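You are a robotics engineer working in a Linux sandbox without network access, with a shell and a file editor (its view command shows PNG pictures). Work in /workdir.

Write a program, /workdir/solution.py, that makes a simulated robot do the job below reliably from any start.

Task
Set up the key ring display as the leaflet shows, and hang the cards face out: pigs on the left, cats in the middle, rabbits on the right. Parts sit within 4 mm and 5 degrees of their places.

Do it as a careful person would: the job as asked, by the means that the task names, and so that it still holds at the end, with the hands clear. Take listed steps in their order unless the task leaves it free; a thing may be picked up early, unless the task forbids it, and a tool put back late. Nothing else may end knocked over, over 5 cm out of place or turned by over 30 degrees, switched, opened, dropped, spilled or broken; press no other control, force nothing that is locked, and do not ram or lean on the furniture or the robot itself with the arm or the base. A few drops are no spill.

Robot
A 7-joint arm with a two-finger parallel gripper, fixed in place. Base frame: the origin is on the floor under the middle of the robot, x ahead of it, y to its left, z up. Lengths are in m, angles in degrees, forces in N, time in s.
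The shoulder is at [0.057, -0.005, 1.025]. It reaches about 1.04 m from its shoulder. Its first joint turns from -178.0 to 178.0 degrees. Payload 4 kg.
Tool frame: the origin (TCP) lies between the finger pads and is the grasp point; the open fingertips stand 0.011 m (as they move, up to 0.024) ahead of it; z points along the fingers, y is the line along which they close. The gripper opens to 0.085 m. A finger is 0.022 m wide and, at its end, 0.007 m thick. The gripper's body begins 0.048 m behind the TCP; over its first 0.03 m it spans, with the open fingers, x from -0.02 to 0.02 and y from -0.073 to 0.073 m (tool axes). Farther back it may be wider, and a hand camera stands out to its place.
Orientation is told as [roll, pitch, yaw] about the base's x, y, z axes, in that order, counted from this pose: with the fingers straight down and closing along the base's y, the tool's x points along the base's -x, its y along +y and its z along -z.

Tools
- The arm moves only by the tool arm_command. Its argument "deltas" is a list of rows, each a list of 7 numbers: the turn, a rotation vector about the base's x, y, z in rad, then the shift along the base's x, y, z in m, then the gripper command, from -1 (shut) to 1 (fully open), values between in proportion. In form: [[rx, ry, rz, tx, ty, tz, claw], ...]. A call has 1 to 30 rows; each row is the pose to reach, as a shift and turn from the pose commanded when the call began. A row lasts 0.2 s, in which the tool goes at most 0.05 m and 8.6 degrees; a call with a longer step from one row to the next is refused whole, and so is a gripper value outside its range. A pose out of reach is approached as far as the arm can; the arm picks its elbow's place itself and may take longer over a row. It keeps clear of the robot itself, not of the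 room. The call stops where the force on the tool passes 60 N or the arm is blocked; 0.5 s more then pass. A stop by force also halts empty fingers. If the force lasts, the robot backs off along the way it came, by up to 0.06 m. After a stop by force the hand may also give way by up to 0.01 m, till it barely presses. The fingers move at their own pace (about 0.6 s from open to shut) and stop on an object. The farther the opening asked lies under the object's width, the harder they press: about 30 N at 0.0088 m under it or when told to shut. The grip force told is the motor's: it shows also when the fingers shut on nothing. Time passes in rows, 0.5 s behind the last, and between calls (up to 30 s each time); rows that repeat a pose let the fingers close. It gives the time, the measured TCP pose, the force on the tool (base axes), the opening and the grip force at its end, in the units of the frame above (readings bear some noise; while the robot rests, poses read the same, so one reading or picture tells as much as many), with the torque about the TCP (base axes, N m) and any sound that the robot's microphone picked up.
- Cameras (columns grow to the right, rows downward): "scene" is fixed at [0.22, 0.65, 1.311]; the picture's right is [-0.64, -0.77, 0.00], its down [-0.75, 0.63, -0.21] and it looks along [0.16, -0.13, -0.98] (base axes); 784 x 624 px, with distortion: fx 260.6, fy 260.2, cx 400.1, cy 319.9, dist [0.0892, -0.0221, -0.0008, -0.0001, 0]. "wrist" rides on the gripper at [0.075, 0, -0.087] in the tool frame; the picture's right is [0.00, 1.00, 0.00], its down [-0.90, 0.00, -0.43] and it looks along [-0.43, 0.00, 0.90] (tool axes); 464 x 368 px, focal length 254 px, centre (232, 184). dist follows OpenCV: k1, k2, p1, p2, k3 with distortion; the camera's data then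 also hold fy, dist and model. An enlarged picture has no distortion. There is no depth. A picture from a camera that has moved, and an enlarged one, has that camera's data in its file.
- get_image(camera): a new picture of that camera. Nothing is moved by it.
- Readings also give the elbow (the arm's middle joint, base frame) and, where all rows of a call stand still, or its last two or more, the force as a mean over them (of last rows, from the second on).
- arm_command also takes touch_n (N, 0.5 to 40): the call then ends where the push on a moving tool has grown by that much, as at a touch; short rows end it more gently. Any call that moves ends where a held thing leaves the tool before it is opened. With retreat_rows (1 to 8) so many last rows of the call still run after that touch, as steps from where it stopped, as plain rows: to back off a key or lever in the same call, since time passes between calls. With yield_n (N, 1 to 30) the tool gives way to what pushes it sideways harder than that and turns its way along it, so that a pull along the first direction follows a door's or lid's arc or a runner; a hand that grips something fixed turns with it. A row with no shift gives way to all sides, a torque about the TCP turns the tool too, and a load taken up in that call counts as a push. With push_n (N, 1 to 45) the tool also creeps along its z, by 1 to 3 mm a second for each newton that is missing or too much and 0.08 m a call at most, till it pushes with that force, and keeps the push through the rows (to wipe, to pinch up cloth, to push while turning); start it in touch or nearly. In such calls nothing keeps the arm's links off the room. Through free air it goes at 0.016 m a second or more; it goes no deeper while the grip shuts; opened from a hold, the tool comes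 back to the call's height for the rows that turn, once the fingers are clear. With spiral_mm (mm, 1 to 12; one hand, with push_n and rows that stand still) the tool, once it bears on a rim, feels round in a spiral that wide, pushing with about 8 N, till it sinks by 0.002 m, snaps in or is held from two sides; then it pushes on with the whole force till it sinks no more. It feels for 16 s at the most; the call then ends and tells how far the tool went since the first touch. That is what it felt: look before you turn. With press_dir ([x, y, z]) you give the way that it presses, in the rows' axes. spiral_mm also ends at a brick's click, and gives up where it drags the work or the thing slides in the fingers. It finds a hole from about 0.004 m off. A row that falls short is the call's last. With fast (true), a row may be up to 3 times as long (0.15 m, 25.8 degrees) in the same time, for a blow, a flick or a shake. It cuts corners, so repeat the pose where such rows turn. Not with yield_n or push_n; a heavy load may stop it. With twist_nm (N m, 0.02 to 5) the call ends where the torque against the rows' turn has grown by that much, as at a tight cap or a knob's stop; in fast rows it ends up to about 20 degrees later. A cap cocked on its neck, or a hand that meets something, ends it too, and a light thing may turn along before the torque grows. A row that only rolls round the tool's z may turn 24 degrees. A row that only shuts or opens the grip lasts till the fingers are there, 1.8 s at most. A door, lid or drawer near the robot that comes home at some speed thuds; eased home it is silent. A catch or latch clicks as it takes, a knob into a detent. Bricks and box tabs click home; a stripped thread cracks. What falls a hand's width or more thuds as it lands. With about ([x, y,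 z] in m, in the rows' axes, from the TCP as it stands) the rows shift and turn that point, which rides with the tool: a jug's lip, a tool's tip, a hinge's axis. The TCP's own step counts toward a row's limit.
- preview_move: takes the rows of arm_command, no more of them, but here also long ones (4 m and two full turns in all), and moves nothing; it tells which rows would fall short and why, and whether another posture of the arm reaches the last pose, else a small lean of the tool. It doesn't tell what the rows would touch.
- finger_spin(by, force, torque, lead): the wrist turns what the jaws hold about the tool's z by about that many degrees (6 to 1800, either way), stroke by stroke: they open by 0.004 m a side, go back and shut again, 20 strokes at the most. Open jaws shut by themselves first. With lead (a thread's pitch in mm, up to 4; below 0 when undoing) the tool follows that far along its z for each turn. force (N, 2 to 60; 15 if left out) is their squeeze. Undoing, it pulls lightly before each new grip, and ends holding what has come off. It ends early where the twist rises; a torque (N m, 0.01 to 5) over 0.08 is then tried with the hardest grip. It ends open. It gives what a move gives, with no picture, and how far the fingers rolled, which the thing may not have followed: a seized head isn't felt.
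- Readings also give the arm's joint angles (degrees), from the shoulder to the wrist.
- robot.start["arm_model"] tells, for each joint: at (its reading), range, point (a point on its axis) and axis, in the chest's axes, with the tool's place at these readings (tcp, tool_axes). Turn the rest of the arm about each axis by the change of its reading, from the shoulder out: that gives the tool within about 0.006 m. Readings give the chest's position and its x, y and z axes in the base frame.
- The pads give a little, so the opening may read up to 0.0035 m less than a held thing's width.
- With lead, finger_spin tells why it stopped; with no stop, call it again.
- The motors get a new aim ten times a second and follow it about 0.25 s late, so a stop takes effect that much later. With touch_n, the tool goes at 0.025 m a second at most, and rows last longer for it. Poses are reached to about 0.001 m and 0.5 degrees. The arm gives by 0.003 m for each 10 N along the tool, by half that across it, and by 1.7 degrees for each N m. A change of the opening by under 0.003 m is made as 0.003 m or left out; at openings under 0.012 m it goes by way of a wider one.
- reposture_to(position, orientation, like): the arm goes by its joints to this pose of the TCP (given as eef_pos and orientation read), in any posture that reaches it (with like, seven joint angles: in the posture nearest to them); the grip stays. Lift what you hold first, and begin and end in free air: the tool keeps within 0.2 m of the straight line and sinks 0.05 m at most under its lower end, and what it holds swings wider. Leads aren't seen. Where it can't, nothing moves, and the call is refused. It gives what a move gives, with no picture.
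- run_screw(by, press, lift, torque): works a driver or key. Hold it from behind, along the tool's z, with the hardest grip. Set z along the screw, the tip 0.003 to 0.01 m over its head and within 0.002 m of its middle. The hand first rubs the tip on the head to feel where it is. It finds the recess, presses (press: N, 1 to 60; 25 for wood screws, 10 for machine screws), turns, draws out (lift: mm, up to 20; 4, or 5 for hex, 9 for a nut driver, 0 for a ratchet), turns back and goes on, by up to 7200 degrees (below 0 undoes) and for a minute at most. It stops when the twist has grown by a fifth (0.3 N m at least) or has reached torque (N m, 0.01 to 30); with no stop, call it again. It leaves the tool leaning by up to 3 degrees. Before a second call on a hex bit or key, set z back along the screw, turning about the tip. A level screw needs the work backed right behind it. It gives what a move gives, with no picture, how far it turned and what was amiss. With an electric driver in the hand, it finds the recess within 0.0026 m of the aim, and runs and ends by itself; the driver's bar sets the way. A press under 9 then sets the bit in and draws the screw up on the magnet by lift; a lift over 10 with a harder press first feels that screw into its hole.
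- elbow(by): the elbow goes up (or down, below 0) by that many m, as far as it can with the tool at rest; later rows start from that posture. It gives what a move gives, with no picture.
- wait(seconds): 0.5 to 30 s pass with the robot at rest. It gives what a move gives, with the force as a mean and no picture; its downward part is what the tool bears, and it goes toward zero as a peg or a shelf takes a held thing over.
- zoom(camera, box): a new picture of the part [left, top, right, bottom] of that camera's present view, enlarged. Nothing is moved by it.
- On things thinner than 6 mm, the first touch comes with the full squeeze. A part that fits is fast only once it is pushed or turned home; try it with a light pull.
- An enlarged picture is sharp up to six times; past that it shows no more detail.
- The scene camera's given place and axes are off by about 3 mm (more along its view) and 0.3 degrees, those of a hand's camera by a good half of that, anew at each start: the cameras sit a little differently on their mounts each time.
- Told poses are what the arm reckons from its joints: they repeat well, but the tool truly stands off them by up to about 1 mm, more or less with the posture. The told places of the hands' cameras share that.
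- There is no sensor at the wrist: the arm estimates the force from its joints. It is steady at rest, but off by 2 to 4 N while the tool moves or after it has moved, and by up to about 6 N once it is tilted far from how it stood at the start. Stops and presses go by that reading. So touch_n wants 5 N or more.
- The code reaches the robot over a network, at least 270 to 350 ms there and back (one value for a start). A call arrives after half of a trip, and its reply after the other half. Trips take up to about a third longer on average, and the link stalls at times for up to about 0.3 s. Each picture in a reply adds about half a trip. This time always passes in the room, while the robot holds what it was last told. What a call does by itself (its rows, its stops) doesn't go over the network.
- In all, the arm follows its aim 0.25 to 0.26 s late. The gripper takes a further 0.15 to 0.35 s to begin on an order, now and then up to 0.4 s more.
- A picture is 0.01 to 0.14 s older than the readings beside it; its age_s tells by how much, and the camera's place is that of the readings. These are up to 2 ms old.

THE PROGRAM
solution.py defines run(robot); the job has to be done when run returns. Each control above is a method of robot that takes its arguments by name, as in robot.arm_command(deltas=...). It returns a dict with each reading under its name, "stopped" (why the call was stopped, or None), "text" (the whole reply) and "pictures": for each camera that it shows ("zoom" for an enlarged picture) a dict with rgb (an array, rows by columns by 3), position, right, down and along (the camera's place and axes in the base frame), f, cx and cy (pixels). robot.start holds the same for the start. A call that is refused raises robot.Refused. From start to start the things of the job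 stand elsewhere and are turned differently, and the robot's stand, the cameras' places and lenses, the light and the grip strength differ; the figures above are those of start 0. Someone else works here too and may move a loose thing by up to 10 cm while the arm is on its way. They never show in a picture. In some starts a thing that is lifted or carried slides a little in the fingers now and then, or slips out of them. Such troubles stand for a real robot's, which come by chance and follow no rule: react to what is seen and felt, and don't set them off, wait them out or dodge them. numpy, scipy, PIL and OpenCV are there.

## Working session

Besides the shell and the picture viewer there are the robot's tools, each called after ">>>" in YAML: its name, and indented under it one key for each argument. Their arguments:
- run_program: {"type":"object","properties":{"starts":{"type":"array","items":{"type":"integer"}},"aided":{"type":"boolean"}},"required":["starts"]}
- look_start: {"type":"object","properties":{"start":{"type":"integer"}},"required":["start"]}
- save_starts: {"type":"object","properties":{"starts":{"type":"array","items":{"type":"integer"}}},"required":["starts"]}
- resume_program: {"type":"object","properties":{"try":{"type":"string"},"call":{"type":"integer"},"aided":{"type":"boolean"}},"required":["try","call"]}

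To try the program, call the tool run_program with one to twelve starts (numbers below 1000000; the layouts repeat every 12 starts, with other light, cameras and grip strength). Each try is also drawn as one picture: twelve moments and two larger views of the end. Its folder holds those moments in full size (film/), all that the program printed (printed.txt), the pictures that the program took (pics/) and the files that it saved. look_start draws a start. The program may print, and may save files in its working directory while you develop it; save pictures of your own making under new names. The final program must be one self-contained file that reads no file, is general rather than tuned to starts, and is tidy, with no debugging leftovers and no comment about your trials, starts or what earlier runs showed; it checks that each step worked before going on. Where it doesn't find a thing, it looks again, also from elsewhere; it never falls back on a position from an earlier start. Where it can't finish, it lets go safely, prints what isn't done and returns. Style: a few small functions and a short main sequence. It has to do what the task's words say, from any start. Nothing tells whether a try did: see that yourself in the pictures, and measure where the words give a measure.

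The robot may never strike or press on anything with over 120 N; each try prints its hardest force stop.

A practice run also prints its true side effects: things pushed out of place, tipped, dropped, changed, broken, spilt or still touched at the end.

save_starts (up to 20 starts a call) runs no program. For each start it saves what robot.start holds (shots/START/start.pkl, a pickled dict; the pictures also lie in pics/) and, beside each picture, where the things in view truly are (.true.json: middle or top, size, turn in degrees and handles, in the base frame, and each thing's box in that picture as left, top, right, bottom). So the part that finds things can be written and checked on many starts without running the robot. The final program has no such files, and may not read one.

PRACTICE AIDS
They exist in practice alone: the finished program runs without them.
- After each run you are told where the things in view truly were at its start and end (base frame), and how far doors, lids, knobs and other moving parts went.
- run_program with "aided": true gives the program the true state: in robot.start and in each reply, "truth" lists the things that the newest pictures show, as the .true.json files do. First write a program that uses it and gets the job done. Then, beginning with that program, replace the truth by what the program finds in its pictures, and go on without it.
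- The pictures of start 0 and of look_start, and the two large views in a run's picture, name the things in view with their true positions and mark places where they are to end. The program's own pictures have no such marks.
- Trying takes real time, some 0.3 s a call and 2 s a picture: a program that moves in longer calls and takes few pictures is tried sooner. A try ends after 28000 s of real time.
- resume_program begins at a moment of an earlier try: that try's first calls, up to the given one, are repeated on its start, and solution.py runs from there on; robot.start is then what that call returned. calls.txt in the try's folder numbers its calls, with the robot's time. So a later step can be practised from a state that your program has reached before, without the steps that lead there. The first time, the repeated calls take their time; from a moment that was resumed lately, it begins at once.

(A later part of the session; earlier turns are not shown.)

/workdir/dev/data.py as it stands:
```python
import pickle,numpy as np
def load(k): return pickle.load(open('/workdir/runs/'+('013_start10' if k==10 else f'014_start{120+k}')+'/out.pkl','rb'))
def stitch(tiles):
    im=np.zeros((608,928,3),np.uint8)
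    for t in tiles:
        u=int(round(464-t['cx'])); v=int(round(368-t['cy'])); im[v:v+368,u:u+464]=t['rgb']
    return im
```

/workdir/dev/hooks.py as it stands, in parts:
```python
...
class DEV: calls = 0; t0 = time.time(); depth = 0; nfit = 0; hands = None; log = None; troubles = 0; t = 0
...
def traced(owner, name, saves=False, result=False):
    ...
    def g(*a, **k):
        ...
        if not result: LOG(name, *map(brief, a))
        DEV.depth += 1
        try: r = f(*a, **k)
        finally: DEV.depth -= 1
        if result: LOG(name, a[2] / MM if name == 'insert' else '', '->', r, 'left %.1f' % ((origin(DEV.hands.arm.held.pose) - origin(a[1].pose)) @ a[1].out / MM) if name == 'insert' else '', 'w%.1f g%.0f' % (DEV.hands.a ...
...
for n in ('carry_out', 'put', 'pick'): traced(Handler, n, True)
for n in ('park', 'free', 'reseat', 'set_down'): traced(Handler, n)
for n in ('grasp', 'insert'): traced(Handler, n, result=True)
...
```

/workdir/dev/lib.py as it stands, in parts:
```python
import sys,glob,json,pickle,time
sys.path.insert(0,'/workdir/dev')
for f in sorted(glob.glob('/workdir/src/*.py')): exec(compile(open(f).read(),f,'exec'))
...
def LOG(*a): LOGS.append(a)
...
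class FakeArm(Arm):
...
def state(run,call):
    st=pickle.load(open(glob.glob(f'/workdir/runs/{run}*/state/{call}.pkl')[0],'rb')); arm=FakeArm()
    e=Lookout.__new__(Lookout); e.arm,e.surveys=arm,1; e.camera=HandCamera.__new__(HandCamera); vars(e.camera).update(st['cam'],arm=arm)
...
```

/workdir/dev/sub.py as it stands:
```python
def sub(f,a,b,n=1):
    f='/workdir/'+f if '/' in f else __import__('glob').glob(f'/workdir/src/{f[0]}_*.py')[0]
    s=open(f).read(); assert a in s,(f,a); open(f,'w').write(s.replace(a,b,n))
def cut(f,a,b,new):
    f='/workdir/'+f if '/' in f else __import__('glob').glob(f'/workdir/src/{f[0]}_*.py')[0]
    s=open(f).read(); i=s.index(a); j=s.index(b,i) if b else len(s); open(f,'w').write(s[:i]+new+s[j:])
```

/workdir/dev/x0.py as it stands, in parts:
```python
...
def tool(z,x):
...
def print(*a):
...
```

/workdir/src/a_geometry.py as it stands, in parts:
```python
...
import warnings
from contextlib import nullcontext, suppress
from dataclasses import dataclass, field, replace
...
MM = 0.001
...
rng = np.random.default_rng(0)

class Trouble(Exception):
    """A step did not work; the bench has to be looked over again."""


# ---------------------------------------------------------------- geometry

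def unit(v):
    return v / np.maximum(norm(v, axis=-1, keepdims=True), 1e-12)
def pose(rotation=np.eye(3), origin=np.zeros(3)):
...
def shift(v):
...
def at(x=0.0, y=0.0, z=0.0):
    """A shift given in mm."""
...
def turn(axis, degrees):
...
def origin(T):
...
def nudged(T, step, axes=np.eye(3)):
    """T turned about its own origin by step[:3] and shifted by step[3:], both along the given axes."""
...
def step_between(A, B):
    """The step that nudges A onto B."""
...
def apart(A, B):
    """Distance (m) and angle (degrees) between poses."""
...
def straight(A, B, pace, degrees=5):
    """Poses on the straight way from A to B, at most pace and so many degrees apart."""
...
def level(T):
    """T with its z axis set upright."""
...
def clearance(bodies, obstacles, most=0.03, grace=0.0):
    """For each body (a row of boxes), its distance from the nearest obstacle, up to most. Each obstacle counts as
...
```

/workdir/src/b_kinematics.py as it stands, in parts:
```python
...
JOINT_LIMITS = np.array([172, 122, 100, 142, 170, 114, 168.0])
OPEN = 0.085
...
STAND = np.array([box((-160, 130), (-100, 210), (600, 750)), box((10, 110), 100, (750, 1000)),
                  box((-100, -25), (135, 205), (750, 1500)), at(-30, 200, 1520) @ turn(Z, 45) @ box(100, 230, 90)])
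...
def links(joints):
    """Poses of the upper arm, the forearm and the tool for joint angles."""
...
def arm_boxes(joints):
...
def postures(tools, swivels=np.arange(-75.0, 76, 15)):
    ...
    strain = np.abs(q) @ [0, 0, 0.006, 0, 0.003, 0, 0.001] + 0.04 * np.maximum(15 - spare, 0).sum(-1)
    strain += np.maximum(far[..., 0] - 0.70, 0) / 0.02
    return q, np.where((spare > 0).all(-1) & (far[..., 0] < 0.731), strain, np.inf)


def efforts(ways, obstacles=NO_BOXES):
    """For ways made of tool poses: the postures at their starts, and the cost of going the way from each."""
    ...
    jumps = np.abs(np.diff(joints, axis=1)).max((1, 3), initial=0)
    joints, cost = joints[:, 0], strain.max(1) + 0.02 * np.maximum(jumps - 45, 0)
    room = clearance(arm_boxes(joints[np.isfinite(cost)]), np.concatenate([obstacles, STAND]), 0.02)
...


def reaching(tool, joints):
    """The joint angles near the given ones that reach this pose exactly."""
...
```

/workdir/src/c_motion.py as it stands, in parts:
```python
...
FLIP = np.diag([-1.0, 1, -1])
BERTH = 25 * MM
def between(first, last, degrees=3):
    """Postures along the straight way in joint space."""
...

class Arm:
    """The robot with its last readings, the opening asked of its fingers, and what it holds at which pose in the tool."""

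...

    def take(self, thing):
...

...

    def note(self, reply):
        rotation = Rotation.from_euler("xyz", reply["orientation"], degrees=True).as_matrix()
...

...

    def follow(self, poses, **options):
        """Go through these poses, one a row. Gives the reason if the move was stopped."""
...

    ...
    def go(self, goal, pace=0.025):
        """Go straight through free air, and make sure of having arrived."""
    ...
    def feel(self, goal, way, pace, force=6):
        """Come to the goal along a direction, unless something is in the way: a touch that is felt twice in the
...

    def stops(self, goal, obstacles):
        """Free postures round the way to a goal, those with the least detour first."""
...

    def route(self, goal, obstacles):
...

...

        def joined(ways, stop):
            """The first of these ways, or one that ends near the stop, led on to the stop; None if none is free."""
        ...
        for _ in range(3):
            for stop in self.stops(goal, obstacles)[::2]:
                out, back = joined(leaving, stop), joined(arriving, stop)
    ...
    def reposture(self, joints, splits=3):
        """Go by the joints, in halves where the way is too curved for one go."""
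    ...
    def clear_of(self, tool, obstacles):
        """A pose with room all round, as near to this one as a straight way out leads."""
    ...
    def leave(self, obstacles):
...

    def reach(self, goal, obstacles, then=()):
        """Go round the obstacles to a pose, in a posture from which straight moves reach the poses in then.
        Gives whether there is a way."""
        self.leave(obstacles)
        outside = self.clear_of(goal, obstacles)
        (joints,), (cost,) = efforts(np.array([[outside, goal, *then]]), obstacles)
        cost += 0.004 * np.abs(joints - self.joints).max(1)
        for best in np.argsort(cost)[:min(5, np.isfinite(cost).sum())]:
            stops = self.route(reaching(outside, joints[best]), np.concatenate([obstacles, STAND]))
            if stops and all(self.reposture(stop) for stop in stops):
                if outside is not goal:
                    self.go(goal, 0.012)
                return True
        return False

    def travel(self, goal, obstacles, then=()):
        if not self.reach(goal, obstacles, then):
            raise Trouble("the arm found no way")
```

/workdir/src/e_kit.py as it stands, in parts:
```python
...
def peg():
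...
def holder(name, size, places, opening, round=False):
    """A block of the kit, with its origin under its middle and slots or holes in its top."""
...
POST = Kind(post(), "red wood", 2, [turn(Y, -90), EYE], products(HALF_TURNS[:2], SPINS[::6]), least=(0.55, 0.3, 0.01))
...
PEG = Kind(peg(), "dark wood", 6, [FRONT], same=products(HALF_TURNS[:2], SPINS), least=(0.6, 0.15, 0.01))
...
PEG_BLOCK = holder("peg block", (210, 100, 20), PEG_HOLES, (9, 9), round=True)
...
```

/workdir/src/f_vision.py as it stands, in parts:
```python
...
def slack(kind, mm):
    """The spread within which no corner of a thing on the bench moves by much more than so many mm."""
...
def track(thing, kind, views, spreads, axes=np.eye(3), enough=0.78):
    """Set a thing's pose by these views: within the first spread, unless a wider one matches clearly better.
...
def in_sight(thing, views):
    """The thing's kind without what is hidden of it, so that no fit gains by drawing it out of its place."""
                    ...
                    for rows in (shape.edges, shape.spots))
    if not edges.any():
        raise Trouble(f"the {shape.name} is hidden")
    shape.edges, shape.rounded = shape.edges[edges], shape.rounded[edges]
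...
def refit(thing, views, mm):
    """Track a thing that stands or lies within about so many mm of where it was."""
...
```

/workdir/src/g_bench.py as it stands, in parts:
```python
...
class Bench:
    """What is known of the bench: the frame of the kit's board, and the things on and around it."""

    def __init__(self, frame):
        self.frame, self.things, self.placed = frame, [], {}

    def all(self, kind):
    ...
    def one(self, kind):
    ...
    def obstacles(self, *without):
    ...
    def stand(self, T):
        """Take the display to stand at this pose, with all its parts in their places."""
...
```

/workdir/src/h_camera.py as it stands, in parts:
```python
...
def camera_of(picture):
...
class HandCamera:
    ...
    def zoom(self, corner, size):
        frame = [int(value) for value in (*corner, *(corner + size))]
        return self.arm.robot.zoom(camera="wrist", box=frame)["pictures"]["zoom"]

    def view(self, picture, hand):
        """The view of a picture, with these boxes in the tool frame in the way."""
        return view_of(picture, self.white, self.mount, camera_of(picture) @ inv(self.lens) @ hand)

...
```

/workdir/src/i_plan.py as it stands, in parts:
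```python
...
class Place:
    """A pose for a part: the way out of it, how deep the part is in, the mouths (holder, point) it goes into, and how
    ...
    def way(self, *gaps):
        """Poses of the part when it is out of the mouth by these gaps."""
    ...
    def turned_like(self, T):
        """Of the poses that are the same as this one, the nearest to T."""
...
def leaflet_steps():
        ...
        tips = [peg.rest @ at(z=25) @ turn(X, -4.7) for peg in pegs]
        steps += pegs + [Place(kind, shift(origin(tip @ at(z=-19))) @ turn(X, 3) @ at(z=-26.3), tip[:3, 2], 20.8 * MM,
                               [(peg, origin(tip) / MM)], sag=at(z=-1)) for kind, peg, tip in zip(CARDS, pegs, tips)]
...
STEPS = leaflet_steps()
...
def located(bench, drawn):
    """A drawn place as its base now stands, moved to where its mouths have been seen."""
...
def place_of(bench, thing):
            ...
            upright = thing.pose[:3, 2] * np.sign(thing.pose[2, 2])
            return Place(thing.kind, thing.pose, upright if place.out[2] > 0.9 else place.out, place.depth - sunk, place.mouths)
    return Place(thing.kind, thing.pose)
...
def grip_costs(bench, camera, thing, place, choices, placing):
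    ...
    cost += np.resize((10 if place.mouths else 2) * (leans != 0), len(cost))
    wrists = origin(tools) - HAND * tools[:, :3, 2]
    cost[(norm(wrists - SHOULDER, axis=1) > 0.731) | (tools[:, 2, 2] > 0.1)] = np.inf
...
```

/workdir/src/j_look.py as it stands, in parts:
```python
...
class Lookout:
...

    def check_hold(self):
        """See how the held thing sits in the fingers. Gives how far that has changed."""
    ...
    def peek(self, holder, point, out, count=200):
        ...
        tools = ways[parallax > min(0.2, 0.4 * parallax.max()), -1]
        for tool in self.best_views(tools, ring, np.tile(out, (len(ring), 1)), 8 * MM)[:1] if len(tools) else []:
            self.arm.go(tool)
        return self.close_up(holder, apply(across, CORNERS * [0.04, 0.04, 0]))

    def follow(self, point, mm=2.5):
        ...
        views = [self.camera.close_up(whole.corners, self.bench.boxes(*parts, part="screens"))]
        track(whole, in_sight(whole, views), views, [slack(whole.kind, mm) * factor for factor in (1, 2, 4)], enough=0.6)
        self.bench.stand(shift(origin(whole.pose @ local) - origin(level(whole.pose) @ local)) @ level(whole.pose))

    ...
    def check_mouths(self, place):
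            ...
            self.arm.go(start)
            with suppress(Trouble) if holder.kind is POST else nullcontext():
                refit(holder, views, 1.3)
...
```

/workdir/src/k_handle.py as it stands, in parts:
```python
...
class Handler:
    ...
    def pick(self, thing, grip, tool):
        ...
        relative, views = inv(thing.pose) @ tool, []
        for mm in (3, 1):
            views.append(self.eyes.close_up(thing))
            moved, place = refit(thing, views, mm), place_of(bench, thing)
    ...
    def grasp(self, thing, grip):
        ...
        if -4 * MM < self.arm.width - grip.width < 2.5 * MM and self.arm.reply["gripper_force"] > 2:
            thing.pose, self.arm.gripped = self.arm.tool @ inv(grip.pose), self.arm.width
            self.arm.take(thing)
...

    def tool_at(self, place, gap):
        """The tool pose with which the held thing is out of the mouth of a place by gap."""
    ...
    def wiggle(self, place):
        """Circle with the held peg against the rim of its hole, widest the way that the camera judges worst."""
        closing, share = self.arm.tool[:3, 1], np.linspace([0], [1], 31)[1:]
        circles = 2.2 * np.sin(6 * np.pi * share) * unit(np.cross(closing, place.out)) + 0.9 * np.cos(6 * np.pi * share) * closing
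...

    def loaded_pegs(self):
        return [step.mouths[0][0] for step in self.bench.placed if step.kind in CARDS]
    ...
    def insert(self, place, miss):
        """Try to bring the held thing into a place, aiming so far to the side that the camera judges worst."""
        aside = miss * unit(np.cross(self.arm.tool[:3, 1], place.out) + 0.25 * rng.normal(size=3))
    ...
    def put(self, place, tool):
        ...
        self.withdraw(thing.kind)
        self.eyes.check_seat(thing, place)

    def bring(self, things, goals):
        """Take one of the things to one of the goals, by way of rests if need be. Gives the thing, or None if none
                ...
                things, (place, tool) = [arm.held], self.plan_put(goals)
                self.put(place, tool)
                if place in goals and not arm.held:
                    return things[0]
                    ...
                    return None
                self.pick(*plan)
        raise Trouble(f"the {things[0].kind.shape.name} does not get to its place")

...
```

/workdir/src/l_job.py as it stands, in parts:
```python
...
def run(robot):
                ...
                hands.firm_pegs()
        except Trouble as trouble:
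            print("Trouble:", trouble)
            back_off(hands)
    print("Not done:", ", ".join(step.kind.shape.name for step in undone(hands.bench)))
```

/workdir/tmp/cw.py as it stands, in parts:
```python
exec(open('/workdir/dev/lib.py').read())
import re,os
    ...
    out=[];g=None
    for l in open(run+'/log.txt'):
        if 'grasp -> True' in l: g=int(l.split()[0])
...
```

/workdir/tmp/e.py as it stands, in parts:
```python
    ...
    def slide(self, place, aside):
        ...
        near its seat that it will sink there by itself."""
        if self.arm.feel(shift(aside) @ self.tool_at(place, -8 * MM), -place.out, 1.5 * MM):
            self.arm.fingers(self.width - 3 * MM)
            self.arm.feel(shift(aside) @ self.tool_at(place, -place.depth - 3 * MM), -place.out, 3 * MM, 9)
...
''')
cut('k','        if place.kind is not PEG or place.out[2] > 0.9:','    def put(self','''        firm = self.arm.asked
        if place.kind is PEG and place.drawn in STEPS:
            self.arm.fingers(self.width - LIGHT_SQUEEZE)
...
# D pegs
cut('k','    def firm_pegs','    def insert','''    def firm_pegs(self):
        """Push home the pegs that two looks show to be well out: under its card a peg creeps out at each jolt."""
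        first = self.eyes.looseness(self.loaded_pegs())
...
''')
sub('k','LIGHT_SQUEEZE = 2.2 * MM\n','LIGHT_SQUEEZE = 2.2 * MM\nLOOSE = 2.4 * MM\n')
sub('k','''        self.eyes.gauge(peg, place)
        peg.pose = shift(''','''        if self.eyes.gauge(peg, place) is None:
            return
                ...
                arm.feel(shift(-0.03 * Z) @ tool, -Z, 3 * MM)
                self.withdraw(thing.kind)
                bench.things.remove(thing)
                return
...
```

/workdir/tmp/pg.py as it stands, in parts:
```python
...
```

```bash
cd /workdir && export OMP_NUM_THREADS=1 OPENBLAS_NUM_THREADS=1 && cat > tmp/e1.py <<'EOF'
import sys; sys.path.insert(0,'/workdir/dev')
from sub import *
# kinematics
sub('b','''    strain += np.maximum(far[..., 0] - 0.70, 0) / 0.02
''','''    strain += np.maximum(far[..., 0] - 0.70, 0) / 0.02 + 0.02 * np.maximum(25 - np.hypot(q[..., 1], q[..., 5]), 0)
''')
cut('b','''    joints, cost = joints[:, 0], strain.max(1)''','def reaching','''    cost = strain.max(1) + 0.02 * np.maximum(jumps - 45, 0)
    bodies = arm_boxes(np.swapaxes(joints, 1, 2)[np.isfinite(cost)]).reshape(-1, 2 * ways.shape[1], 4, 4)
    room = clearance(bodies, np.concatenate([obstacles, STAND]), 0.02)
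    cost[np.isfinite(cost)] += np.where(room < 0.01, np.inf, 50 * (0.02 - room))
    return joints[:, 0], cost


''')
sub('a','''class Trouble(Exception):
    """A step did not work; the bench has to be looked over again."""
''','''class Trouble(Exception):
    """A step did not work; the bench has to be looked over again."""


class Hidden(Trouble):
    """Too little of a thing is in sight to tell where it is."""
''')
# motion
sub('c','''class Arm:
''','''def off_line(points, ends):
    """The ways to these points from the nearest points on the line between two ends."""
    line = ends[1] - ends[0]
    return points - ends[0] - np.clip((points - ends[0]) @ line / (line @ line + 1e-9), 0, 1)[:, None] * line


def reined(joints, ends, rein):
    """Postures like these with the TCP within rein of the line between two ends."""
    for _ in range(4):
        points = origin(links(joints[:, None] + np.eye(8, 7, -1))[2])
        off = off_line(points[:, 0], ends)
        excess = unit(off) * np.clip(norm(off, axis=1, keepdims=True) - rein, 0, 0.15)
        joints = joints - (excess[:, None] @ np.linalg.pinv(points[:, 1:] - points[:, :1], 0.02))[:, 0]
    return joints


class Arm:
''')
cut('c','''    def note(self, reply):''','''    def follow(self''','''    def locate(self, tool):
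        self.tool = tool
        if self.held:
            self.held.pose = tool @ self.hold

    def note(self, reply):
        rotation = Rotation.from_euler("xyz", reply["orientation"], degrees=True).as_matrix()
        self.locate(pose(rotation @ FLIP, reply["eef_pos"]))
        self.joints, self.width, self.reply = np.array(reply["joint angles"]), reply["width"], reply
        if self.held and self.width < self.gripped - 3.5 * MM:
            self.held.lost, self.held = True, None
            raise Trouble("a thing slipped out of the fingers")
        return reply["stopped"]

    def rows(self, steps, openings=None, **options):
        openings = np.full(len(steps), self.asked) if openings is None else openings
        self.asked, claws = openings[-1], np.clip(2 * np.array(openings) / OPEN - 1, -1, 1)
        return self.note(self.robot.arm_command(deltas=np.column_stack([steps, claws]).tolist(), **options))

    def fingers(self, opening):
        self.rows(np.zeros((4, 6)), [opening] * 4)

''')
cut('c','''    def stops(self''','''        def joined(ways''','''    def stops(self, goal, obstacles, rein):
        """Free postures round the way to a goal, those with the least detour first."""
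        ends = np.array([self.joints, goal])
        stops = ends[0] + np.clip(rng.uniform(-0.3, 1.3, (300, 1)), 0, 1) * (goal - ends[0])
        stops += rng.normal(size=(300, 7)) * rng.uniform(3, 35, (300, 1)) * [0.5, 0.7, 0.5, 0.7, 0.7, 0.7, 0.7]
        stops = reined(stops, origin(links(ends)[2]), 0.6 * rein)
        stops = stops[(np.abs(stops) < JOINT_LIMITS).all(1) & (stops[:, 3] > 10)]
        stops = stops[clearance(self.bodies(stops), obstacles) > BERTH]
        detour = sum(norm(stops - end, axis=1) + 400 * apart(links(stops)[2], links(end)[2])[0] for end in ends)
        return stops[np.argsort(detour)]

    def route(self, goal, obstacles, rein):
        """Postures from here to the goal with free straight ways between them, or None. The ways keep a berth from
        each obstacle as wide as their ends do, keep the TCP within rein of the straight line, and shun the posture
        with both shoulder and wrist stretched straight."""
        ends = np.array([self.joints, goal])
        bodies, bent = self.bodies(ends), min(np.hypot(ends[:, 1], ends[:, 5]).min(), 25) - 3
        grace, line = [BERTH - clearance(bodies, [obstacle], BERTH).min() for obstacle in obstacles], origin(links(ends)[2])

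        def free(joints):
            return (np.hypot(joints[:, 1], joints[:, 5]).min() > bent
                    and norm(off_line(origin(links(joints[::2])[2]), line), axis=1).max() < rein
                    and clearance(self.bodies(joints), obstacles, BERTH, grace).min() > BERTH - 3 * MM)

''')
sub('c','for stop in self.stops(goal, obstacles)[::2]:','for stop in self.stops(goal, obstacles, rein)[::2]:')
cut('c','''    def reach(self''','''    def travel(''','''    def reach(self, goal, obstacles, then=()):
        """Go round the obstacles to a pose, in a posture from which straight moves reach the poses in then. What
        the hand holds is carried as near the straight line as may be. Gives whether there is a way."""
        self.leave(obstacles)
        reins = [(0.09, 2), (0.2, 2)] * bool(self.held) + [(2.0, 5)]
        for entry, (rein, count) in itertools.product((self.clear_of(goal, obstacles), goal), reins):
            (joints,), (cost,) = efforts(np.array([[entry, goal, *then]]), obstacles)
            cost += 0.004 * np.abs(joints - self.joints).max(1)
            for best in np.argsort(cost)[:min(count, np.isfinite(cost).sum())]:
                stops = self.route(reaching(entry, joints[best]), np.concatenate([obstacles, STAND]), rein)
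                if stops and all(self.reposture(stop) for stop in stops):
                    if entry is not goal:
                        self.go(goal, 0.012)
                    return True
        return False

''')
EOF
python tmp/e1.py; grep -n "\.force" src/* dev/hooks.py; cat > tmp/r.py <<'EOF'
exec(open('/workdir/dev/lib.py').read())
import os
class Done(Exception): pass
def rep(self, joints, splits=3):
    P.append(origin(F@links(between(self.joints,joints))[2])/MM); self.joints=joints; self.locate(links(joints)[2]); return True
def line(self, goal, pace=0, **k): self.joints=reaching(goal,self.joints); self.locate(goal)
FakeArm.reposture=rep; FakeArm.line=line; FakeArm.go=line
_r=Arm.route
def route(self,g,o,rein):
    t=time.time(); s=_r(self,g,o,rein); R.append('%s%.2f:%.1fs'%('' if s else 'X',rein,time.time()-t)); return s
FakeArm.route=route
for run in sys.argv[1:]:
    d=glob.glob(f'/workdir/runs/{run}*')[0]; L=open(d+'/log.txt').read().split('\n'); out=[]
    for l in L:
        w=l.split()
        if len(w)>3 and w[2]=='put' and w[3].startswith('step'):
            h=state(run,int(w[0])); F=inv(h.bench.frame); P=[];R=[]
            if not h.arm.held: continue
            goal=located(h.bench,STEPS[int(w[3][4:])]); t=time.time()
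            try: place,tool=h.plan_put([goal])
            except Trouble: continue
            t=time.time()-t
            (back,),(lifted,)=hand_way(place,tool[None]); ok=h.arm.reach(lifted[-1],h.eyes.obstacles(),[tool,back[-1]])
            Q=np.concatenate(P) if P else np.zeros((1,3)); out.append('%s:%d/%d/%d n%d %s'%(w[3][4:],Q[:,2].max(),Q[:,1].min(),norm(np.diff(Q,axis=0),axis=1).sum(),len(P),','.join(R)))
    print(run,' | '.join(out))
EOF
python tmp/r.py 054_start18 054_start20 054_start17; python tmp/cw.py 054_start18;python tmp/cw.py 054_start20; python tmp/pg.py 054 | cut -c1-400
```

```text
054_start18 1:172/-137/367 n3 0.09:0.3s | 1:184/-102/295 n4 0.09:0.2s | 2:290/-129/309 n2 0.09:0.1s | 3:354/31/410 n3 0.09:0.6s | 4:353/63/403 n3 0.09:0.2s | 5:327/-14/369 n2 0.09:0.4s | 6:338/-45/718 n5 0.09:0.7s | 7:326/-56/367 n1 0.09:0.0s | 8:177/-105/511 n3 0.09:0.5s | 9:147/-141/334 n3 0.09:0.4s | 10:174/-117/362 n5 0.09:1.0s | 11:143/-85/517 n3 0.09:0.5s | 12:174/-49/270 n3 0.09:0.1s | 13:368/-45/1358 n4 X0.09:1.7s,X0.20:1.0s,2.00:1.6s | 14:217/-148/413 n2 0.09:0.1s | 15:219/-94/398 n3 0.09:0.2s | 16:216/-100/286 n2 0.09:0.2s | 17:460/-106/1318 n5 X0.09:1.5s,X0.09:3.6s,X0.20:2.9s,X0.20:3.9s,2.00:1.5s | 18:168/-102/287 n4 0.09:0.2s | 19:173/-145/340 n4 0.09:0.3s
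054_start20 1:198/-142/423 n3 0.09:0.3s | 2:288/-76/323 n2 0.09:0.1s | 3:354/25/423 n4 0.09:0.2s | 4:352/103/395 n3 0.09:0.2s | 5:321/20/388 n3 0.09:0.3s | 6:325/-141/449 n2 0.09:0.3s | 7:323/-113/342 n3 0.09:0.2s | 8:149/-149/484 n3 0.09:1.6s | 9:176/-111/291 n2 0.09:0.3s | 10:137/-141/359 n2 0.09:0.1s | 11:116/-109/310 n3 0.09:0.1s | 12:114/-137/486 n4 0.09:0.3s | 13:136/-172/349 n3 0.09:0.7s | 14:208/-87/405 n2 0.09:0.2s | 15:220/-129/383 n3 0.09:0.3s | 16:217/-57/316 n1 0.09:0.0s | 17:158/-90/252 n4 0.09:0.2s | 18:169/-131/486 n4 0.09:0.2s | 19:174/-166/644 n2 0.09:0.1s
054_start17 1:161/-138/411 n3 0.09:0.2s | 2:291/-105/299 n1 0.09:0.0s | 3:354/27/394 n3 0.09:0.1s | 4:354/98/392 n4 0.09:0.1s | 5:333/19/396 n3 0.09:0.1s | 6:368/99/464 n3 0.09:0.8s | 7:325/-138/359 n2 0.09:0.2s | 8:176/-90/459 n4 0.09:0.2s | 9:181/-103/377 n2 0.09:0.3s | 10:135/-132/334 n3 0.09:0.2s | 11:610/-85/1763 n5 X0.09:1.6s,X0.09:1.4s,X0.20:0.8s,X0.20:1.6s,2.00:1.0s | 11:128/-103/361 n5 0.09:0.2s | 12:159/-17/236 n2 0.09:0.1s | 13:172/-22/260 n3 0.09:0.1s | 14:219/-116/339 n2 0.09:0.1s | 15:214/-72/368 n2 0.09:0.1s | 16:209/-102/295 n3 0.09:0.2s
054_start18 zmax/bmin/len 141/-60/376 194/-142/1101 200/-106/324 359/-137/1036 285/-130/302 391/51/536 360/63/397 325/-26/385 364/-15/701 327/-60/372 171/-113/538 178/-130/299 145/-137/400 345/-52/1321 146/-39/228 359/-104/1342 221/-134/388 223/-111/470 218/-57/254 472/-149/1807 249/-179/735 202/-139/610 108/-204/499 416/-209/1708 177/-163/557
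054_start20 zmax/bmin/len 177/-146/429 309/-147/1336 286/-78/324 357/54/402 357/106/404 321/-32/479 315/-145/500 324/-124/366 190/-102/544 136/-118/370 143/-163/411 132/-181/835 157/-106/429 129/-123/451 455/-162/1283 232/-133/639 382/-133/1443 207/-214/815 205/-101/399 221/-75/295 216/-59/316 438/-111/1648 214/-134/703 153/-104/583 165/-177/496 620/-130/1836 272/-238/805 309/-213/1053
054_start17 | p8: 8.1/-0.4 3.2/-0.1 0.9/0.3 -0.3/0.4 -1.2/1.2 | p9: 10.2/2.1 7.8/0.3 3.4/0.1 0.3/0.4 0.2/0.5 -1.0/1.6 | p10: 7.6/-0.1 3.8/-0.1 0.0/0.1 -0.3/0.3 0.1/1.8 | p14: 7.5/-0.2 3.5/0.1 0.8/0.4 | p15: 8.3/0.1 2.9/0.3 0.4/0.3 | p16: 10.7/2.7 7.8/-0.1 2.9/-0.1 0.7/-0.0 
    END [-11.3 85] 87 [-10.6 85] 86 [-10.6 85] 86 [-9.2 170] 84 [-8.5 171] 81 [-9.2 170] 83
054_start18 | p8: 8.1/-0.1 4.0/0.3 -0.0/0.6 0.3/1.5 | p9: 8.4/0.0 3.1/-0.1 0.4/-0.1 -0.3/-0.1 0.6/2.4 | p10: 9.7/1.1 8.1/-0.2 3.7/-0.2 -0.1/-0.2 -0.9/0.3 -1.8/0.0 | p14: 7.3/-0.3 3.2/-0.1 0.0/-0.4 | p15: 8.6/-0.2 2.5/-0.5 1.0/-0.3 | p16: 7.3/-0.2 3.4/-0.1 0.3/-0.2 | r8: 2.6/-0.1 0.1/-0.5 | r10: 1.2/0.1 | r9: 2.8/-0.2 0.3/-0.1 | r14: 1.1/0.6 | r10: 3.1/0.1 0.9/-0.0 
    END [-11.2 85] 89 [-9.2 86] 85 [-7.4 86] 85 [-9.8 169] 86 [-10 169] 86 [-8.9 169] 86
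054_start20 | p8: 8.0/0.3 2.8/-0.1 0.4/-0.0 -0.8/-0.1 -0.9/0.1 | p9: 8.4/0.2 2.9/0.1 0.6/0.1 0.3/0.7 0.4/2.7 | p10: 8.0/-0.1 3.7/0.3 0.0/-0.1 0.2/0.8 0.2/2.7 | p14: 10.3/2.4 8.2/0.1 3.1/0.1 -0.1/0.0 | p15: 7.7/0.0 3.7/0.3 0.2/0.6 | p16: 7.8/0.1 3.0/-0.0 1.1/0.1 | r8: -0.1/-0.1 | r9: 0.6/0.0 | r14: | r10: 0.9/0.3 | r8: -0.1/0.1 | r9: 0.9/0.2 
    END [-8.2 86] 85 [-9.2 86] 86 [-9.5 85] 88 [-8.9 169] 86 [-8.5 169] 86 [-8 170] 85
054_start22 | p8: 8.6/-0.0 2.6/0.1 0.4/0.1 -0.5/0.3 -0.4/1.1 | p9: 8.3/0.0 2.9/-0.0 -0.0/-0.2 0.4/1.2 | p10: 7.8/0.3 4.2/0.2 -0.3/0.1 0.2/1.8 | p14: 10.5/2.2 8.1/0.2 3.5/0.3 0.5/0.5 | p15: 8.0/-0.1 3.5/-0.0 0.2/0.1 
    END [-9.5 85] 86 [-9.9 85] 86 [-9.5 85] 86 [-8.2 171] 81 [-8.5 170] 83
054_start33 | p8: 7.7/-0.1 3.1/0.1 1.5/0.1 0.5/1.4 | p9: 7.8/-0.0 3.4/-0.1 0.9/-0.1 0.6/0.8 0.1/2.2 | p10: 7.5/-0.1 3.2/-0.3 0.4/-0.1 0.3/1.4 | p14: 8.0/-0.2 3.1/-0.3 1.2/-0.3 | p15: 9.2/0.8 3.5/1.5 3.4/1.5 X 7.9/0.2 3.4/0.2 1.8/1.7 | r10: -0.1/-0.3 | p16: X X | p16: 7.7/0.0 3.2/-0.1 0.8/0.1 | r8: | r9: 4.0/0.7 3.9/3.7 -0.3/0.4 
    END [-7.8 86] 83 [-10.9 85] 87 [-8.2 170] 85 [-7.8 170] 83 [-8.1 170] 83
```

```bash
cd /workdir && export OMP_NUM_THREADS=1 OPENBLAS_NUM_THREADS=1 && sed -e 's/R.append(.%s%.2f:%.1fs.%(/R.append("%s %s->%s"%(s is None,self.joints.round(),g.round()) if s is None or rein>1 else "") or 0 and R.append("%s%.2f:%.1fs"%(/' tmp/r.py > tmp/r2.py && sed -i "s/w\[3\].startswith('step')/w[3] in ('step11','step13','step17')/" tmp/r2.py && python tmp/r2.py 054_start18 054_start17 | sed 's/\. */ /g; s/,/\n/g; s/|/\n/g'
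```

```text
054_start18 11:144/-81/539 n4  
 13:382/-57/913 n6 True [52 63 -2 41 17 77 86 ]->[ 96 61 0 141 -55 -90 -20 ]
True [52 63 -2 41 17 77 86 ]->[ 96 61 0 141 125 90 160 ]
True [52 63 -2 41 17 77 86 ]->[ 96 61 0 141 -55 -90 -20 ]
True [52 63 -2 41 17 77 86 ]->[ 96 61 0 141 125 90 160 ]
True [52 63 -2 41 17 77 86 ]->[ 96 61 0 141 -55 -90 -20 ]
False [52 63 -2 41 17 77 86 ]->[ 96 61 0 141 125 90 160 ] 
 17:403/-41/1284 n5 True [  52 73 -4 36 -135 -87 -92 ]->[ 93 31 0 117 -86 -37 44 ]
True [  52 73 -4 36 -135 -87 -92 ]->[ 74 35 -27 117 -83 -51 46 ]
True [  52 73 -4 36 -135 -87 -92 ]->[ 93 31 0 117 -86 -37 44 ]
True [  52 73 -4 36 -135 -87 -92 ]->[ 74 35 -27 117 -83 -51 46 ]
True [  52 73 -4 36 -135 -87 -92 ]->[ 93 31 0 117 -86 -37 44 ]
False [  52 73 -4 36 -135 -87 -92 ]->[ 74 35 -27 117 -83 -51 46 ]
054_start17 11:343/-11/1311 n4 True [51 63 -1 42 15 82 63 ]->[  87 63 -33 123 -59 -104 13 ]
True [51 63 -1 42 15 82 63 ]->[ 98 58 -17 123 -63 -91 6 ]
True [51 63 -1 42 15 82 63 ]->[  87 63 -33 123 -59 -104 13 ]
True [51 63 -1 42 15 82 63 ]->[ 98 58 -17 123 -63 -91 6 ]
False [51 63 -1 42 15 82 63 ]->[  87 63 -33 123 -59 -104 13 ] 
 11:118/-103/270 n4  
 13:143/-41/271 n3 
```

```bash
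cd /workdir && export OMP_NUM_THREADS=1 OPENBLAS_NUM_THREADS=1 && cat > tmp/e2.py <<'EOF'
import sys; sys.path.insert(0,'/workdir/dev')
from sub import *
sub('c','[(0.09, 2), (0.2, 2)] * bool','[(0.09, 2), (0.18, 2), (0.3, 3)] * bool')
sub('a','from contextlib import nullcontext, suppress','from contextlib import contextmanager, suppress')
sub('f','''    if not edges.any():
        raise Trouble(f"the {shape.name} is hidden")''','''    lengths = norm(shape.edges[:, 1], axis=1)
    if lengths @ edges < min(0.2, 0.12 * lengths.sum()):
        raise Hidden(f"the {shape.name} is hidden")''')
sub('g','''        self.frame, self.things, self.placed = frame, [], {}''','''        self.frame, self.things, self.placed, self.failures = frame, [], {}, []''')
sub('g','''    """What is known of the bench: the frame of the kit's board, and the things on and around it."""''',
'''    """What is known of the bench: the frame of the kit's board, the things on and around it, the part that each
    finished step has placed, and the tool poses at which something has failed."""''')
sub('i','tip @ at(z=-19))) @ turn(X, 3) @ at(z=-26.3), tip[:3, 2], 20.8 * MM,','tip @ at(z=-21))) @ turn(X, 3) @ at(z=-26.3), tip[:3, 2], 22.8 * MM,')
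sub('i','''            return Place(thing.kind, thing.pose, upright if place.out[2] > 0.9 else place.out, place.depth - sunk, place.mouths)''',
'''            return replace(place, pose=thing.pose, out=upright if place.out[2] > 0.9 else place.out, depth=place.depth - sunk)''')
sub('i','''    wrists = origin(tools)''','''    for failure in bench.failures:
        distance, angle = apart(tools, failure)
        cost += 1.5 * (distance < 0.015) * (angle < 18)
    wrists = origin(tools)''')
sub('h','''        return self.arm.robot.zoom(camera="wrist", box=frame)["pictures"]["zoom"]''','''        picture = self.arm.robot.zoom(camera="wrist", box=frame)["pictures"]["zoom"]
        self.arm.locate(camera_of(picture) @ inv(self.lens))
        return picture''')
sub('h','''camera_of(picture) @ inv(self.lens) @ hand''','''camera_of(picture) @ inv(self.lens) @ hand''')
# look
sub('j','''        for tool in self.best_views(tools, ring, np.tile(out, (len(ring), 1)), 8 * MM)[:1] if len(tools) else []:
            self.arm.go(tool)
''','''        for tool in self.best_views(tools, ring, np.tile(out, (len(ring), 1)), 8 * MM) if len(tools) else []:
            if np.abs(reaching(tool, self.arm.joints) - self.arm.joints).max() < 25:
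                self.arm.line(tool)
                break
''')
sub('j','''        track(whole, in_sight(whole, views), views, [slack(whole.kind, mm) * factor for factor in (1, 2, 4)], enough=0.6)
        self.bench.stand(shift(origin(whole.pose @ local) - origin(level(whole.pose) @ local)) @ level(whole.pose))''',
'''        with suppress(Hidden):
            track(whole, in_sight(whole, views), views, [slack(whole.kind, mm) * k for k in (1, 2, 4)], enough=0.6)
            self.bench.stand(shift(origin(whole.pose @ local) - origin(level(whole.pose) @ local)) @ level(whole.pose))''')
sub('j','with suppress(Trouble) if holder.kind is POST else nullcontext():','with suppress(Trouble if holder.kind is POST else Hidden):')
sub('j','''    def check_hold(self):''','''    def check_store(self, thing):
        """Take a round thing that stands in its holder to be where the holder is seen to have it: being large, the
        holder shows better how far off it is. Gives whether the thing is such a one."""
        place = place_of(self.bench, thing)
        if place.base is not PEG_BLOCK:
            return False
        refit(self.bench.one(PEG_BLOCK), [self.close_up(self.bench.one(PEG_BLOCK))], 3)
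        thing.pose = located(self.bench, place.drawn).turned_like(thing.pose)
        return True

    def check_hold(self):''')
sub('j','''        except Trouble:
            return False

    def still_there''','''        except Trouble as trouble:
            return isinstance(trouble, Hidden)

    def still_there''')
# handling
sub('k','LOOSE = 2.4 * MM','LOOSE = 2 * MM')
sub('k','''        for mm in (3, 1):
''','''        for mm in (0.7, 0.5) if self.eyes.check_store(thing) else (3, 1):
''')
cut('k','''            thing.pose, self.arm.gripped = self.arm.tool @ inv(grip.pose)''','''    def tool_at''','''            seen = inv(self.arm.tool) @ Place(thing.kind, thing.pose).turned_like(self.arm.tool @ inv(grip.pose))
            thing.pose = self.arm.tool @ nudged(inv(grip.pose), step_between(inv(grip.pose), seen) * [0, 1, 0, 1, 0, 1])
            self.arm.gripped = self.arm.width
            self.arm.take(thing)
        return self.arm.held is thing

    def withdraw(self, kind, *first):
        """Go on through any poses given, let go, and draw the hand back, all without a pause."""
        arm, last = self.arm, first[-1] if first else self.arm.tool
        poses = np.array([*first, last, last, last, *straight(last, last @ at(z=-HANDLING[kind].back), 8 * MM)])
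        arm.held = None
        arm.rows(step_between(arm.tool, poses), np.where(np.arange(len(poses)) > len(first), self.width + PLAY, arm.asked))

''')
sub('k','''        if self.arm.feel(shift(aside) @ self.tool_at(place, -8 * MM), -place.out, 1.5 * MM):
''','''        entered = self.arm.feel(shift(aside) @ self.tool_at(place, -14 * MM), -place.out, 1.8 * MM)
        if self.eyes.check_hold() < 3 * MM and entered:
''')
cut('k','''        closing, share = self.arm.tool''','''    def loaded_pegs''','''        closing, share = self.arm.tool[:3, 1], np.linspace([0], [1], 17)[1:]
        circles = 2.4 * np.sin(4 * np.pi * share) * unit(np.cross(closing, place.out)) + np.cos(4 * np.pi * share) * closing
        self.arm.follow(shift(np.sin(np.pi * share) ** 0.5 * circles * MM) @ self.arm.tool)

    def push(self, place, aside):
        """Start the held peg in its hole, with a light grip that lets it turn into line. The display gives way before
        the arm feels it, so the camera tells whether the peg has gone in."""
        started = shift(aside) @ self.tool_at(place, -4 * MM)
        self.arm.fingers(self.width - LIGHT_SQUEEZE)
        self.eyes.follow_place(place)
        stood = origin(place.pose)
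        self.arm.line(started, 2 * MM, touch_n=12)
        if self.gives_way(place, stood):
            self.wiggle(place)
            return not self.gives_way(place, stood)
        return True

    def way_home(self, place, tool, left):
        """Tool poses that push a peg on by what is left of its way, and a little more."""
        return straight(tool, shift(-(left + MM) * place.out) @ tool, 2.5 * MM)

''')
cut('k','''        if self.eyes.gauge(peg, place) is None:''','''    def firm_pegs''','''        if (out := self.eyes.gauge(peg, place)) is None:
            return
        arm.go(shift(origin(peg.pose @ at(z=25)) - origin(place.pose @ at(z=25))) @ place.pose @ relative, 8 * MM)
        arm.fingers(self.width - LIGHT_SQUEEZE)
        in_line = place.pose @ at(y=-1, z=out / MM) @ relative
        self.withdraw(PEG, *straight(arm.tool, in_line, 2.5 * MM), *self.way_home(place, in_line, out))
        peg.pose = place.rest

''')
sub('k','''under its card a peg creeps out at each jolt''','''under its card, a peg creeps out while the
        display is leant on''')
cut('k','''        firm = self.arm.asked
''','''    def put(self''','''        firm, pushed = self.arm.asked, place.kind is PEG and place.drawn in STEPS
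        if (self.push if pushed else self.slide if place.depth > 0.05 else self.lower)(place, aside):
            self.withdraw(place.kind, *self.way_home(place, self.arm.tool, self.short_of(place)) if pushed else [])
        elif self.arm.asked != firm:
            self.arm.fingers(firm)
        return not self.arm.held

''')
sub('k','''        """Try to bring the held thing into a place, aiming so far to the side that the camera judges worst."""''','''        """Try to bring the held thing into a place and let it go there, aiming so far to the side that the camera
        judges worst. Gives whether it went in."""''')
sub('k','''        self.withdraw(thing.kind)
        self.eyes.check_seat(thing, place)''','''        self.eyes.check_seat(thing, place)''')
sub('k','''    def bring(self''','''    @contextmanager
    def trying(self, thing, tool):
        """Note the tool pose of a step that fails, so that another one is preferred from then on."""
        try:
            yield
        except Trouble:
            self.bench.failures += [tool] * (not thing.lost)
            raise

    def bring(self''')
sub('k','''                self.put(place, tool)
''','''                with self.trying(arm.held, tool):
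                    self.put(place, tool)
''')
sub('k','''                self.pick(*plan)
''','''                with self.trying(*plan[::2]):
                    self.pick(*plan)
''')
sub('dev/hooks.py',''', 'left %.1f' % ((origin(DEV.hands.arm.held.pose) - origin(a[1].pose)) @ a[1].out / MM) if name == 'insert' else \'\'''','')
sub('dev/hooks.py',"for n in ('park', 'free',","_wd = Handler.withdraw\ndef wd(self, kind, *first):\n    if self.arm.held and getattr(DEV, 'place', None): LOG('release left %.1f' % (self.short_of(DEV.place) / MM))\n    _wd(self, kind, *first)\nHandler.withdraw = wd\nfor n in ('park', 'free',")
sub('dev/hooks.py',"        DEV.depth += 1\n","        DEV.depth += 1\n        if name in ('insert', 'grasp'): DEV.place = a[1] if name == 'insert' else None\n")
EOF
python tmp/e2.py && python -c "exec(open('/workdir/dev/lib.py').read())" && grep -n "base" src/i_plan.py | head -20; grep -A3 TROUBLE runs/054_start33/log.txt | grep -v fit# | cut -c1-200 | head -30
```

```text
6:    it sags once let go. As drawn, it is told in the axes of its base, and a holder is the place of an earlier part."""
12:    base: Kind = PLINTH
77:    """A drawn place as its base now stands, moved to where its mouths have been seen."""
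78:    base = level(bench.one(drawn.base).pose)
79:    place = replace(drawn, pose=base @ drawn.pose, out=base[:3, :3] @ drawn.out, mouths=[], drawn=drawn)
85:        seen, points = place.points(), apply(base, points)
92:    return [located(bench, place) for place in drawn if place.kind is kind and bench.all(place.base)]
164:def along(axis, values, base=(0, 0, 0)):
165:    return [np.array(base) + axis * value for value in values]
44 217s TROUBLE Trouble('the plinth is hidden') ['carry_out', 'bring', 'put', 'check_mouths', 'follow_place', 'follow', 'in_sight']
44 217s park post[-109 45 180] x[1 0 0] z[0 0 1]
44 219s put rest post[0 -104 15] x[0 0 1] z[1 0 0] 
--
772 1340s TROUBLE Trouble('the arm fell short of a pose') ['carry_out', 'bring', 'put', 'check_mouths', 'peek', 'go']
772 1340s park peg[51 -31 185] x[-0.5 -0.1 -0.9] z[-0.1 -1 0.2]
772 1350s put slot peg[318 -117 31] x[1 0 0] z[0 0 1] 
772 1356s REFUSED reposture_to it found no way there; nothing moved
--
1021 1722s TROUBLE Trouble('a peg is not in its hole') ['firm_pegs', 'looseness', 'gauge']
1022 1723s PEGS [-7.8 86] 83 [-10.9 85] 87 [-8.2 170] 85 [-7.8 170] 83 [-8.1 170] 83
1022 1723s look_over
--
1152 2006s TROUBLE Trouble('a peg is not to be seen') ['carry_out']
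1153 2016s PEGS [-7.8 86] 83 [-10.9 85] 87 [-8.2 170] 85 [-7.8 170] 83 [-8.1 170] 83
1153 2016s look_over
--
1256 2189s TROUBLE Trouble('a peg is not to be seen') ['carry_out']
1257 2195s PEGS [-7.8 86] 83 [-10.9 85] 87 [-8.2 170] 85 [-7.8 170] 83 [-8.1 170] 83
1257 2195s look_over
--
1365 2440s TROUBLE Trouble('a peg is not to be seen') ['carry_out']
1365 2440s END t 2975.3
```

View /workdir/tmp/a.png

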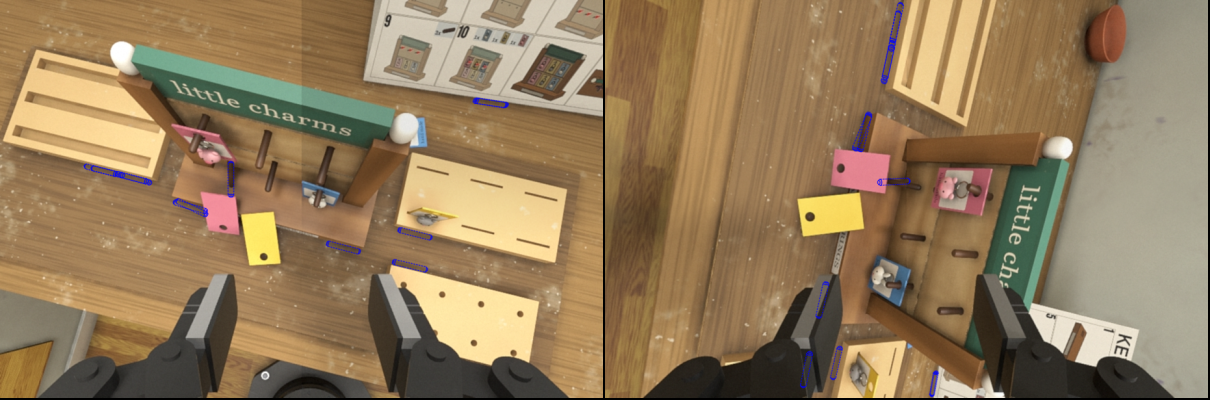

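```bash
cd /workdir && export OMP_NUM_THREADS=1 OPENBLAS_NUM_THREADS=1 && ls runs/054_start15 runs/054_start15/pics shots | head -60; cat runs/054_start15/log.txt | tail -5; cat tmp/s.py
```

```text
runs/054_start15:
film
film.png
fits
log.txt
moves.txt
pics
printed.txt
solution.py
state

runs/054_start15/pics:
000_scene.json
000_scene.png
000_wrist.json
000_wrist.png

shots:
0
1
10
11
2
3
4
5
6
7
8
9
 File "solution.py", line 1150, in board_frame
 raise Trouble("the kit is not to be seen")
<run_path>.Trouble: the kit is not to be seen

0 1s END t 0
exec(open('dev/lib.py').read())
I=[]
for k in map(int,sys.argv[1:]):
    o=load(k); V=survey_views(o); t0=time.time()
    pegs=np.mean([t['centre'] for t in o['truth'] if 'wooden peg' in t['name']],0)
    F=shift(pegs-Z*0.031)@turn(Z,o['yaw'])@at(27.5)@inv(PACKING[PEG_BLOCK])
    B=Bench(F); LOGS.clear()
    for kind,T in PACKING.items():
        B.find(kind,(F@T)[None],V,leeway(0.1,1,4,2))
    for kind in [HEADER,PANEL,POST,PEG,*CARDS,FINIAL]:
        B.find(kind,B.homes(kind),V,leeway(2 if kind in CARDS else 1,1,2,1))
    LOG('   time',round(time.time()-t0,1))
    for kind in [LEAFLET,PLINTH,HEADER,*CARDS,FINIAL,PANEL,POST,PEG]:
        t=time.time()
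        for i in range(kind.count+1):
            if len(B.all(kind))<kind.count:
                P=B.search(kind,V)
                if P is not None: B.add(Thing(kind,P),V)
        LOG('   time',round(time.time()-t,1))
    print('==',k,round(time.time()-t0,1),[(kd.shape.name,len(B.all(kd))) for kd in [LEAFLET,PLINTH,*CARDS,HEADER,PANEL,POST,FINIAL,PEG] if len(B.all(kd))<kd.count])
    print(' | '.join(' '.join(map(str,l)) for l in LOGS if len(sys.argv)<3 or (l[0][0]!=' ' and ((not l[2] and l[1][0]>0.4) or l[2] and l[1][0]<0.55 or (l[1][1]<0.6 and 'card' in l[0])))))
    pickle.dump(([(t.kind.shape.name,t.pose) for t in B.things],F),open(f'tmp/bench{k}.pkl','wb'))
    I+=[draw(V[i],[(t.kind.shape,t.pose) for t in B.things],1,B.boxes(part='screens'))[:500,a:b] for i,a,b in ((2,250,800),(0,0,600))]
    cv2.imwrite(f'tmp/sv{k}.png',np.hstack(I[-2:]))
cv2.imwrite('tmp/a.png',np.vstack([np.hstack(I[i:i+2]) for i in range(0,len(I),2)]))
```

>>> save_starts:
  starts: [15,200,201,202,203,204,205,206,207,208,209,210,211,212,213,214,215,216,217,218]

```text
shots/15: start.pkl, pics/000_scene.true.json, pics/000_wrist.true.json
shots/200: start.pkl, pics/000_scene.true.json, pics/000_wrist.true.json
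shots/201: start.pkl, pics/000_scene.true.json, pics/000_wrist.true.json
shots/202: start.pkl, pics/000_scene.true.json, pics/000_wrist.true.json
shots/203: start.pkl, pics/000_scene.true.json, pics/000_wrist.true.json
shots/204: start.pkl, pics/000_scene.true.json, pics/000_wrist.true.json
shots/205: start.pkl, pics/000_scene.true.json, pics/000_wrist.true.json
shots/206: start.pkl, pics/000_scene.true.json, pics/000_wrist.true.json
shots/207: start.pkl, pics/000_scene.true.json, pics/000_wrist.true.json
shots/208: start.pkl, pics/000_scene.true.json, pics/000_wrist.true.json
shots/209: start.pkl, pics/000_scene.true.json, pics/000_wrist.true.json
shots/210: start.pkl, pics/000_scene.true.json, pics/000_wrist.true.json
shots/211: start.pkl, pics/000_scene.true.json, pics/000_wrist.true.json
shots/212: start.pkl, pics/000_scene.true.json, pics/000_wrist.true.json
shots/213: start.pkl, pics/000_scene.true.json, pics/000_wrist.true.json
shots/214: start.pkl, pics/000_scene.true.json, pics/000_wrist.true.json
shots/215: start.pkl, pics/000_scene.true.json, pics/000_wrist.true.json
shots/216: start.pkl, pics/000_scene.true.json, pics/000_wrist.true.json
shots/217: start.pkl, pics/000_scene.true.json, pics/000_wrist.true.json
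shots/218: start.pkl, pics/000_scene.true.json, pics/000_wrist.true.json
```

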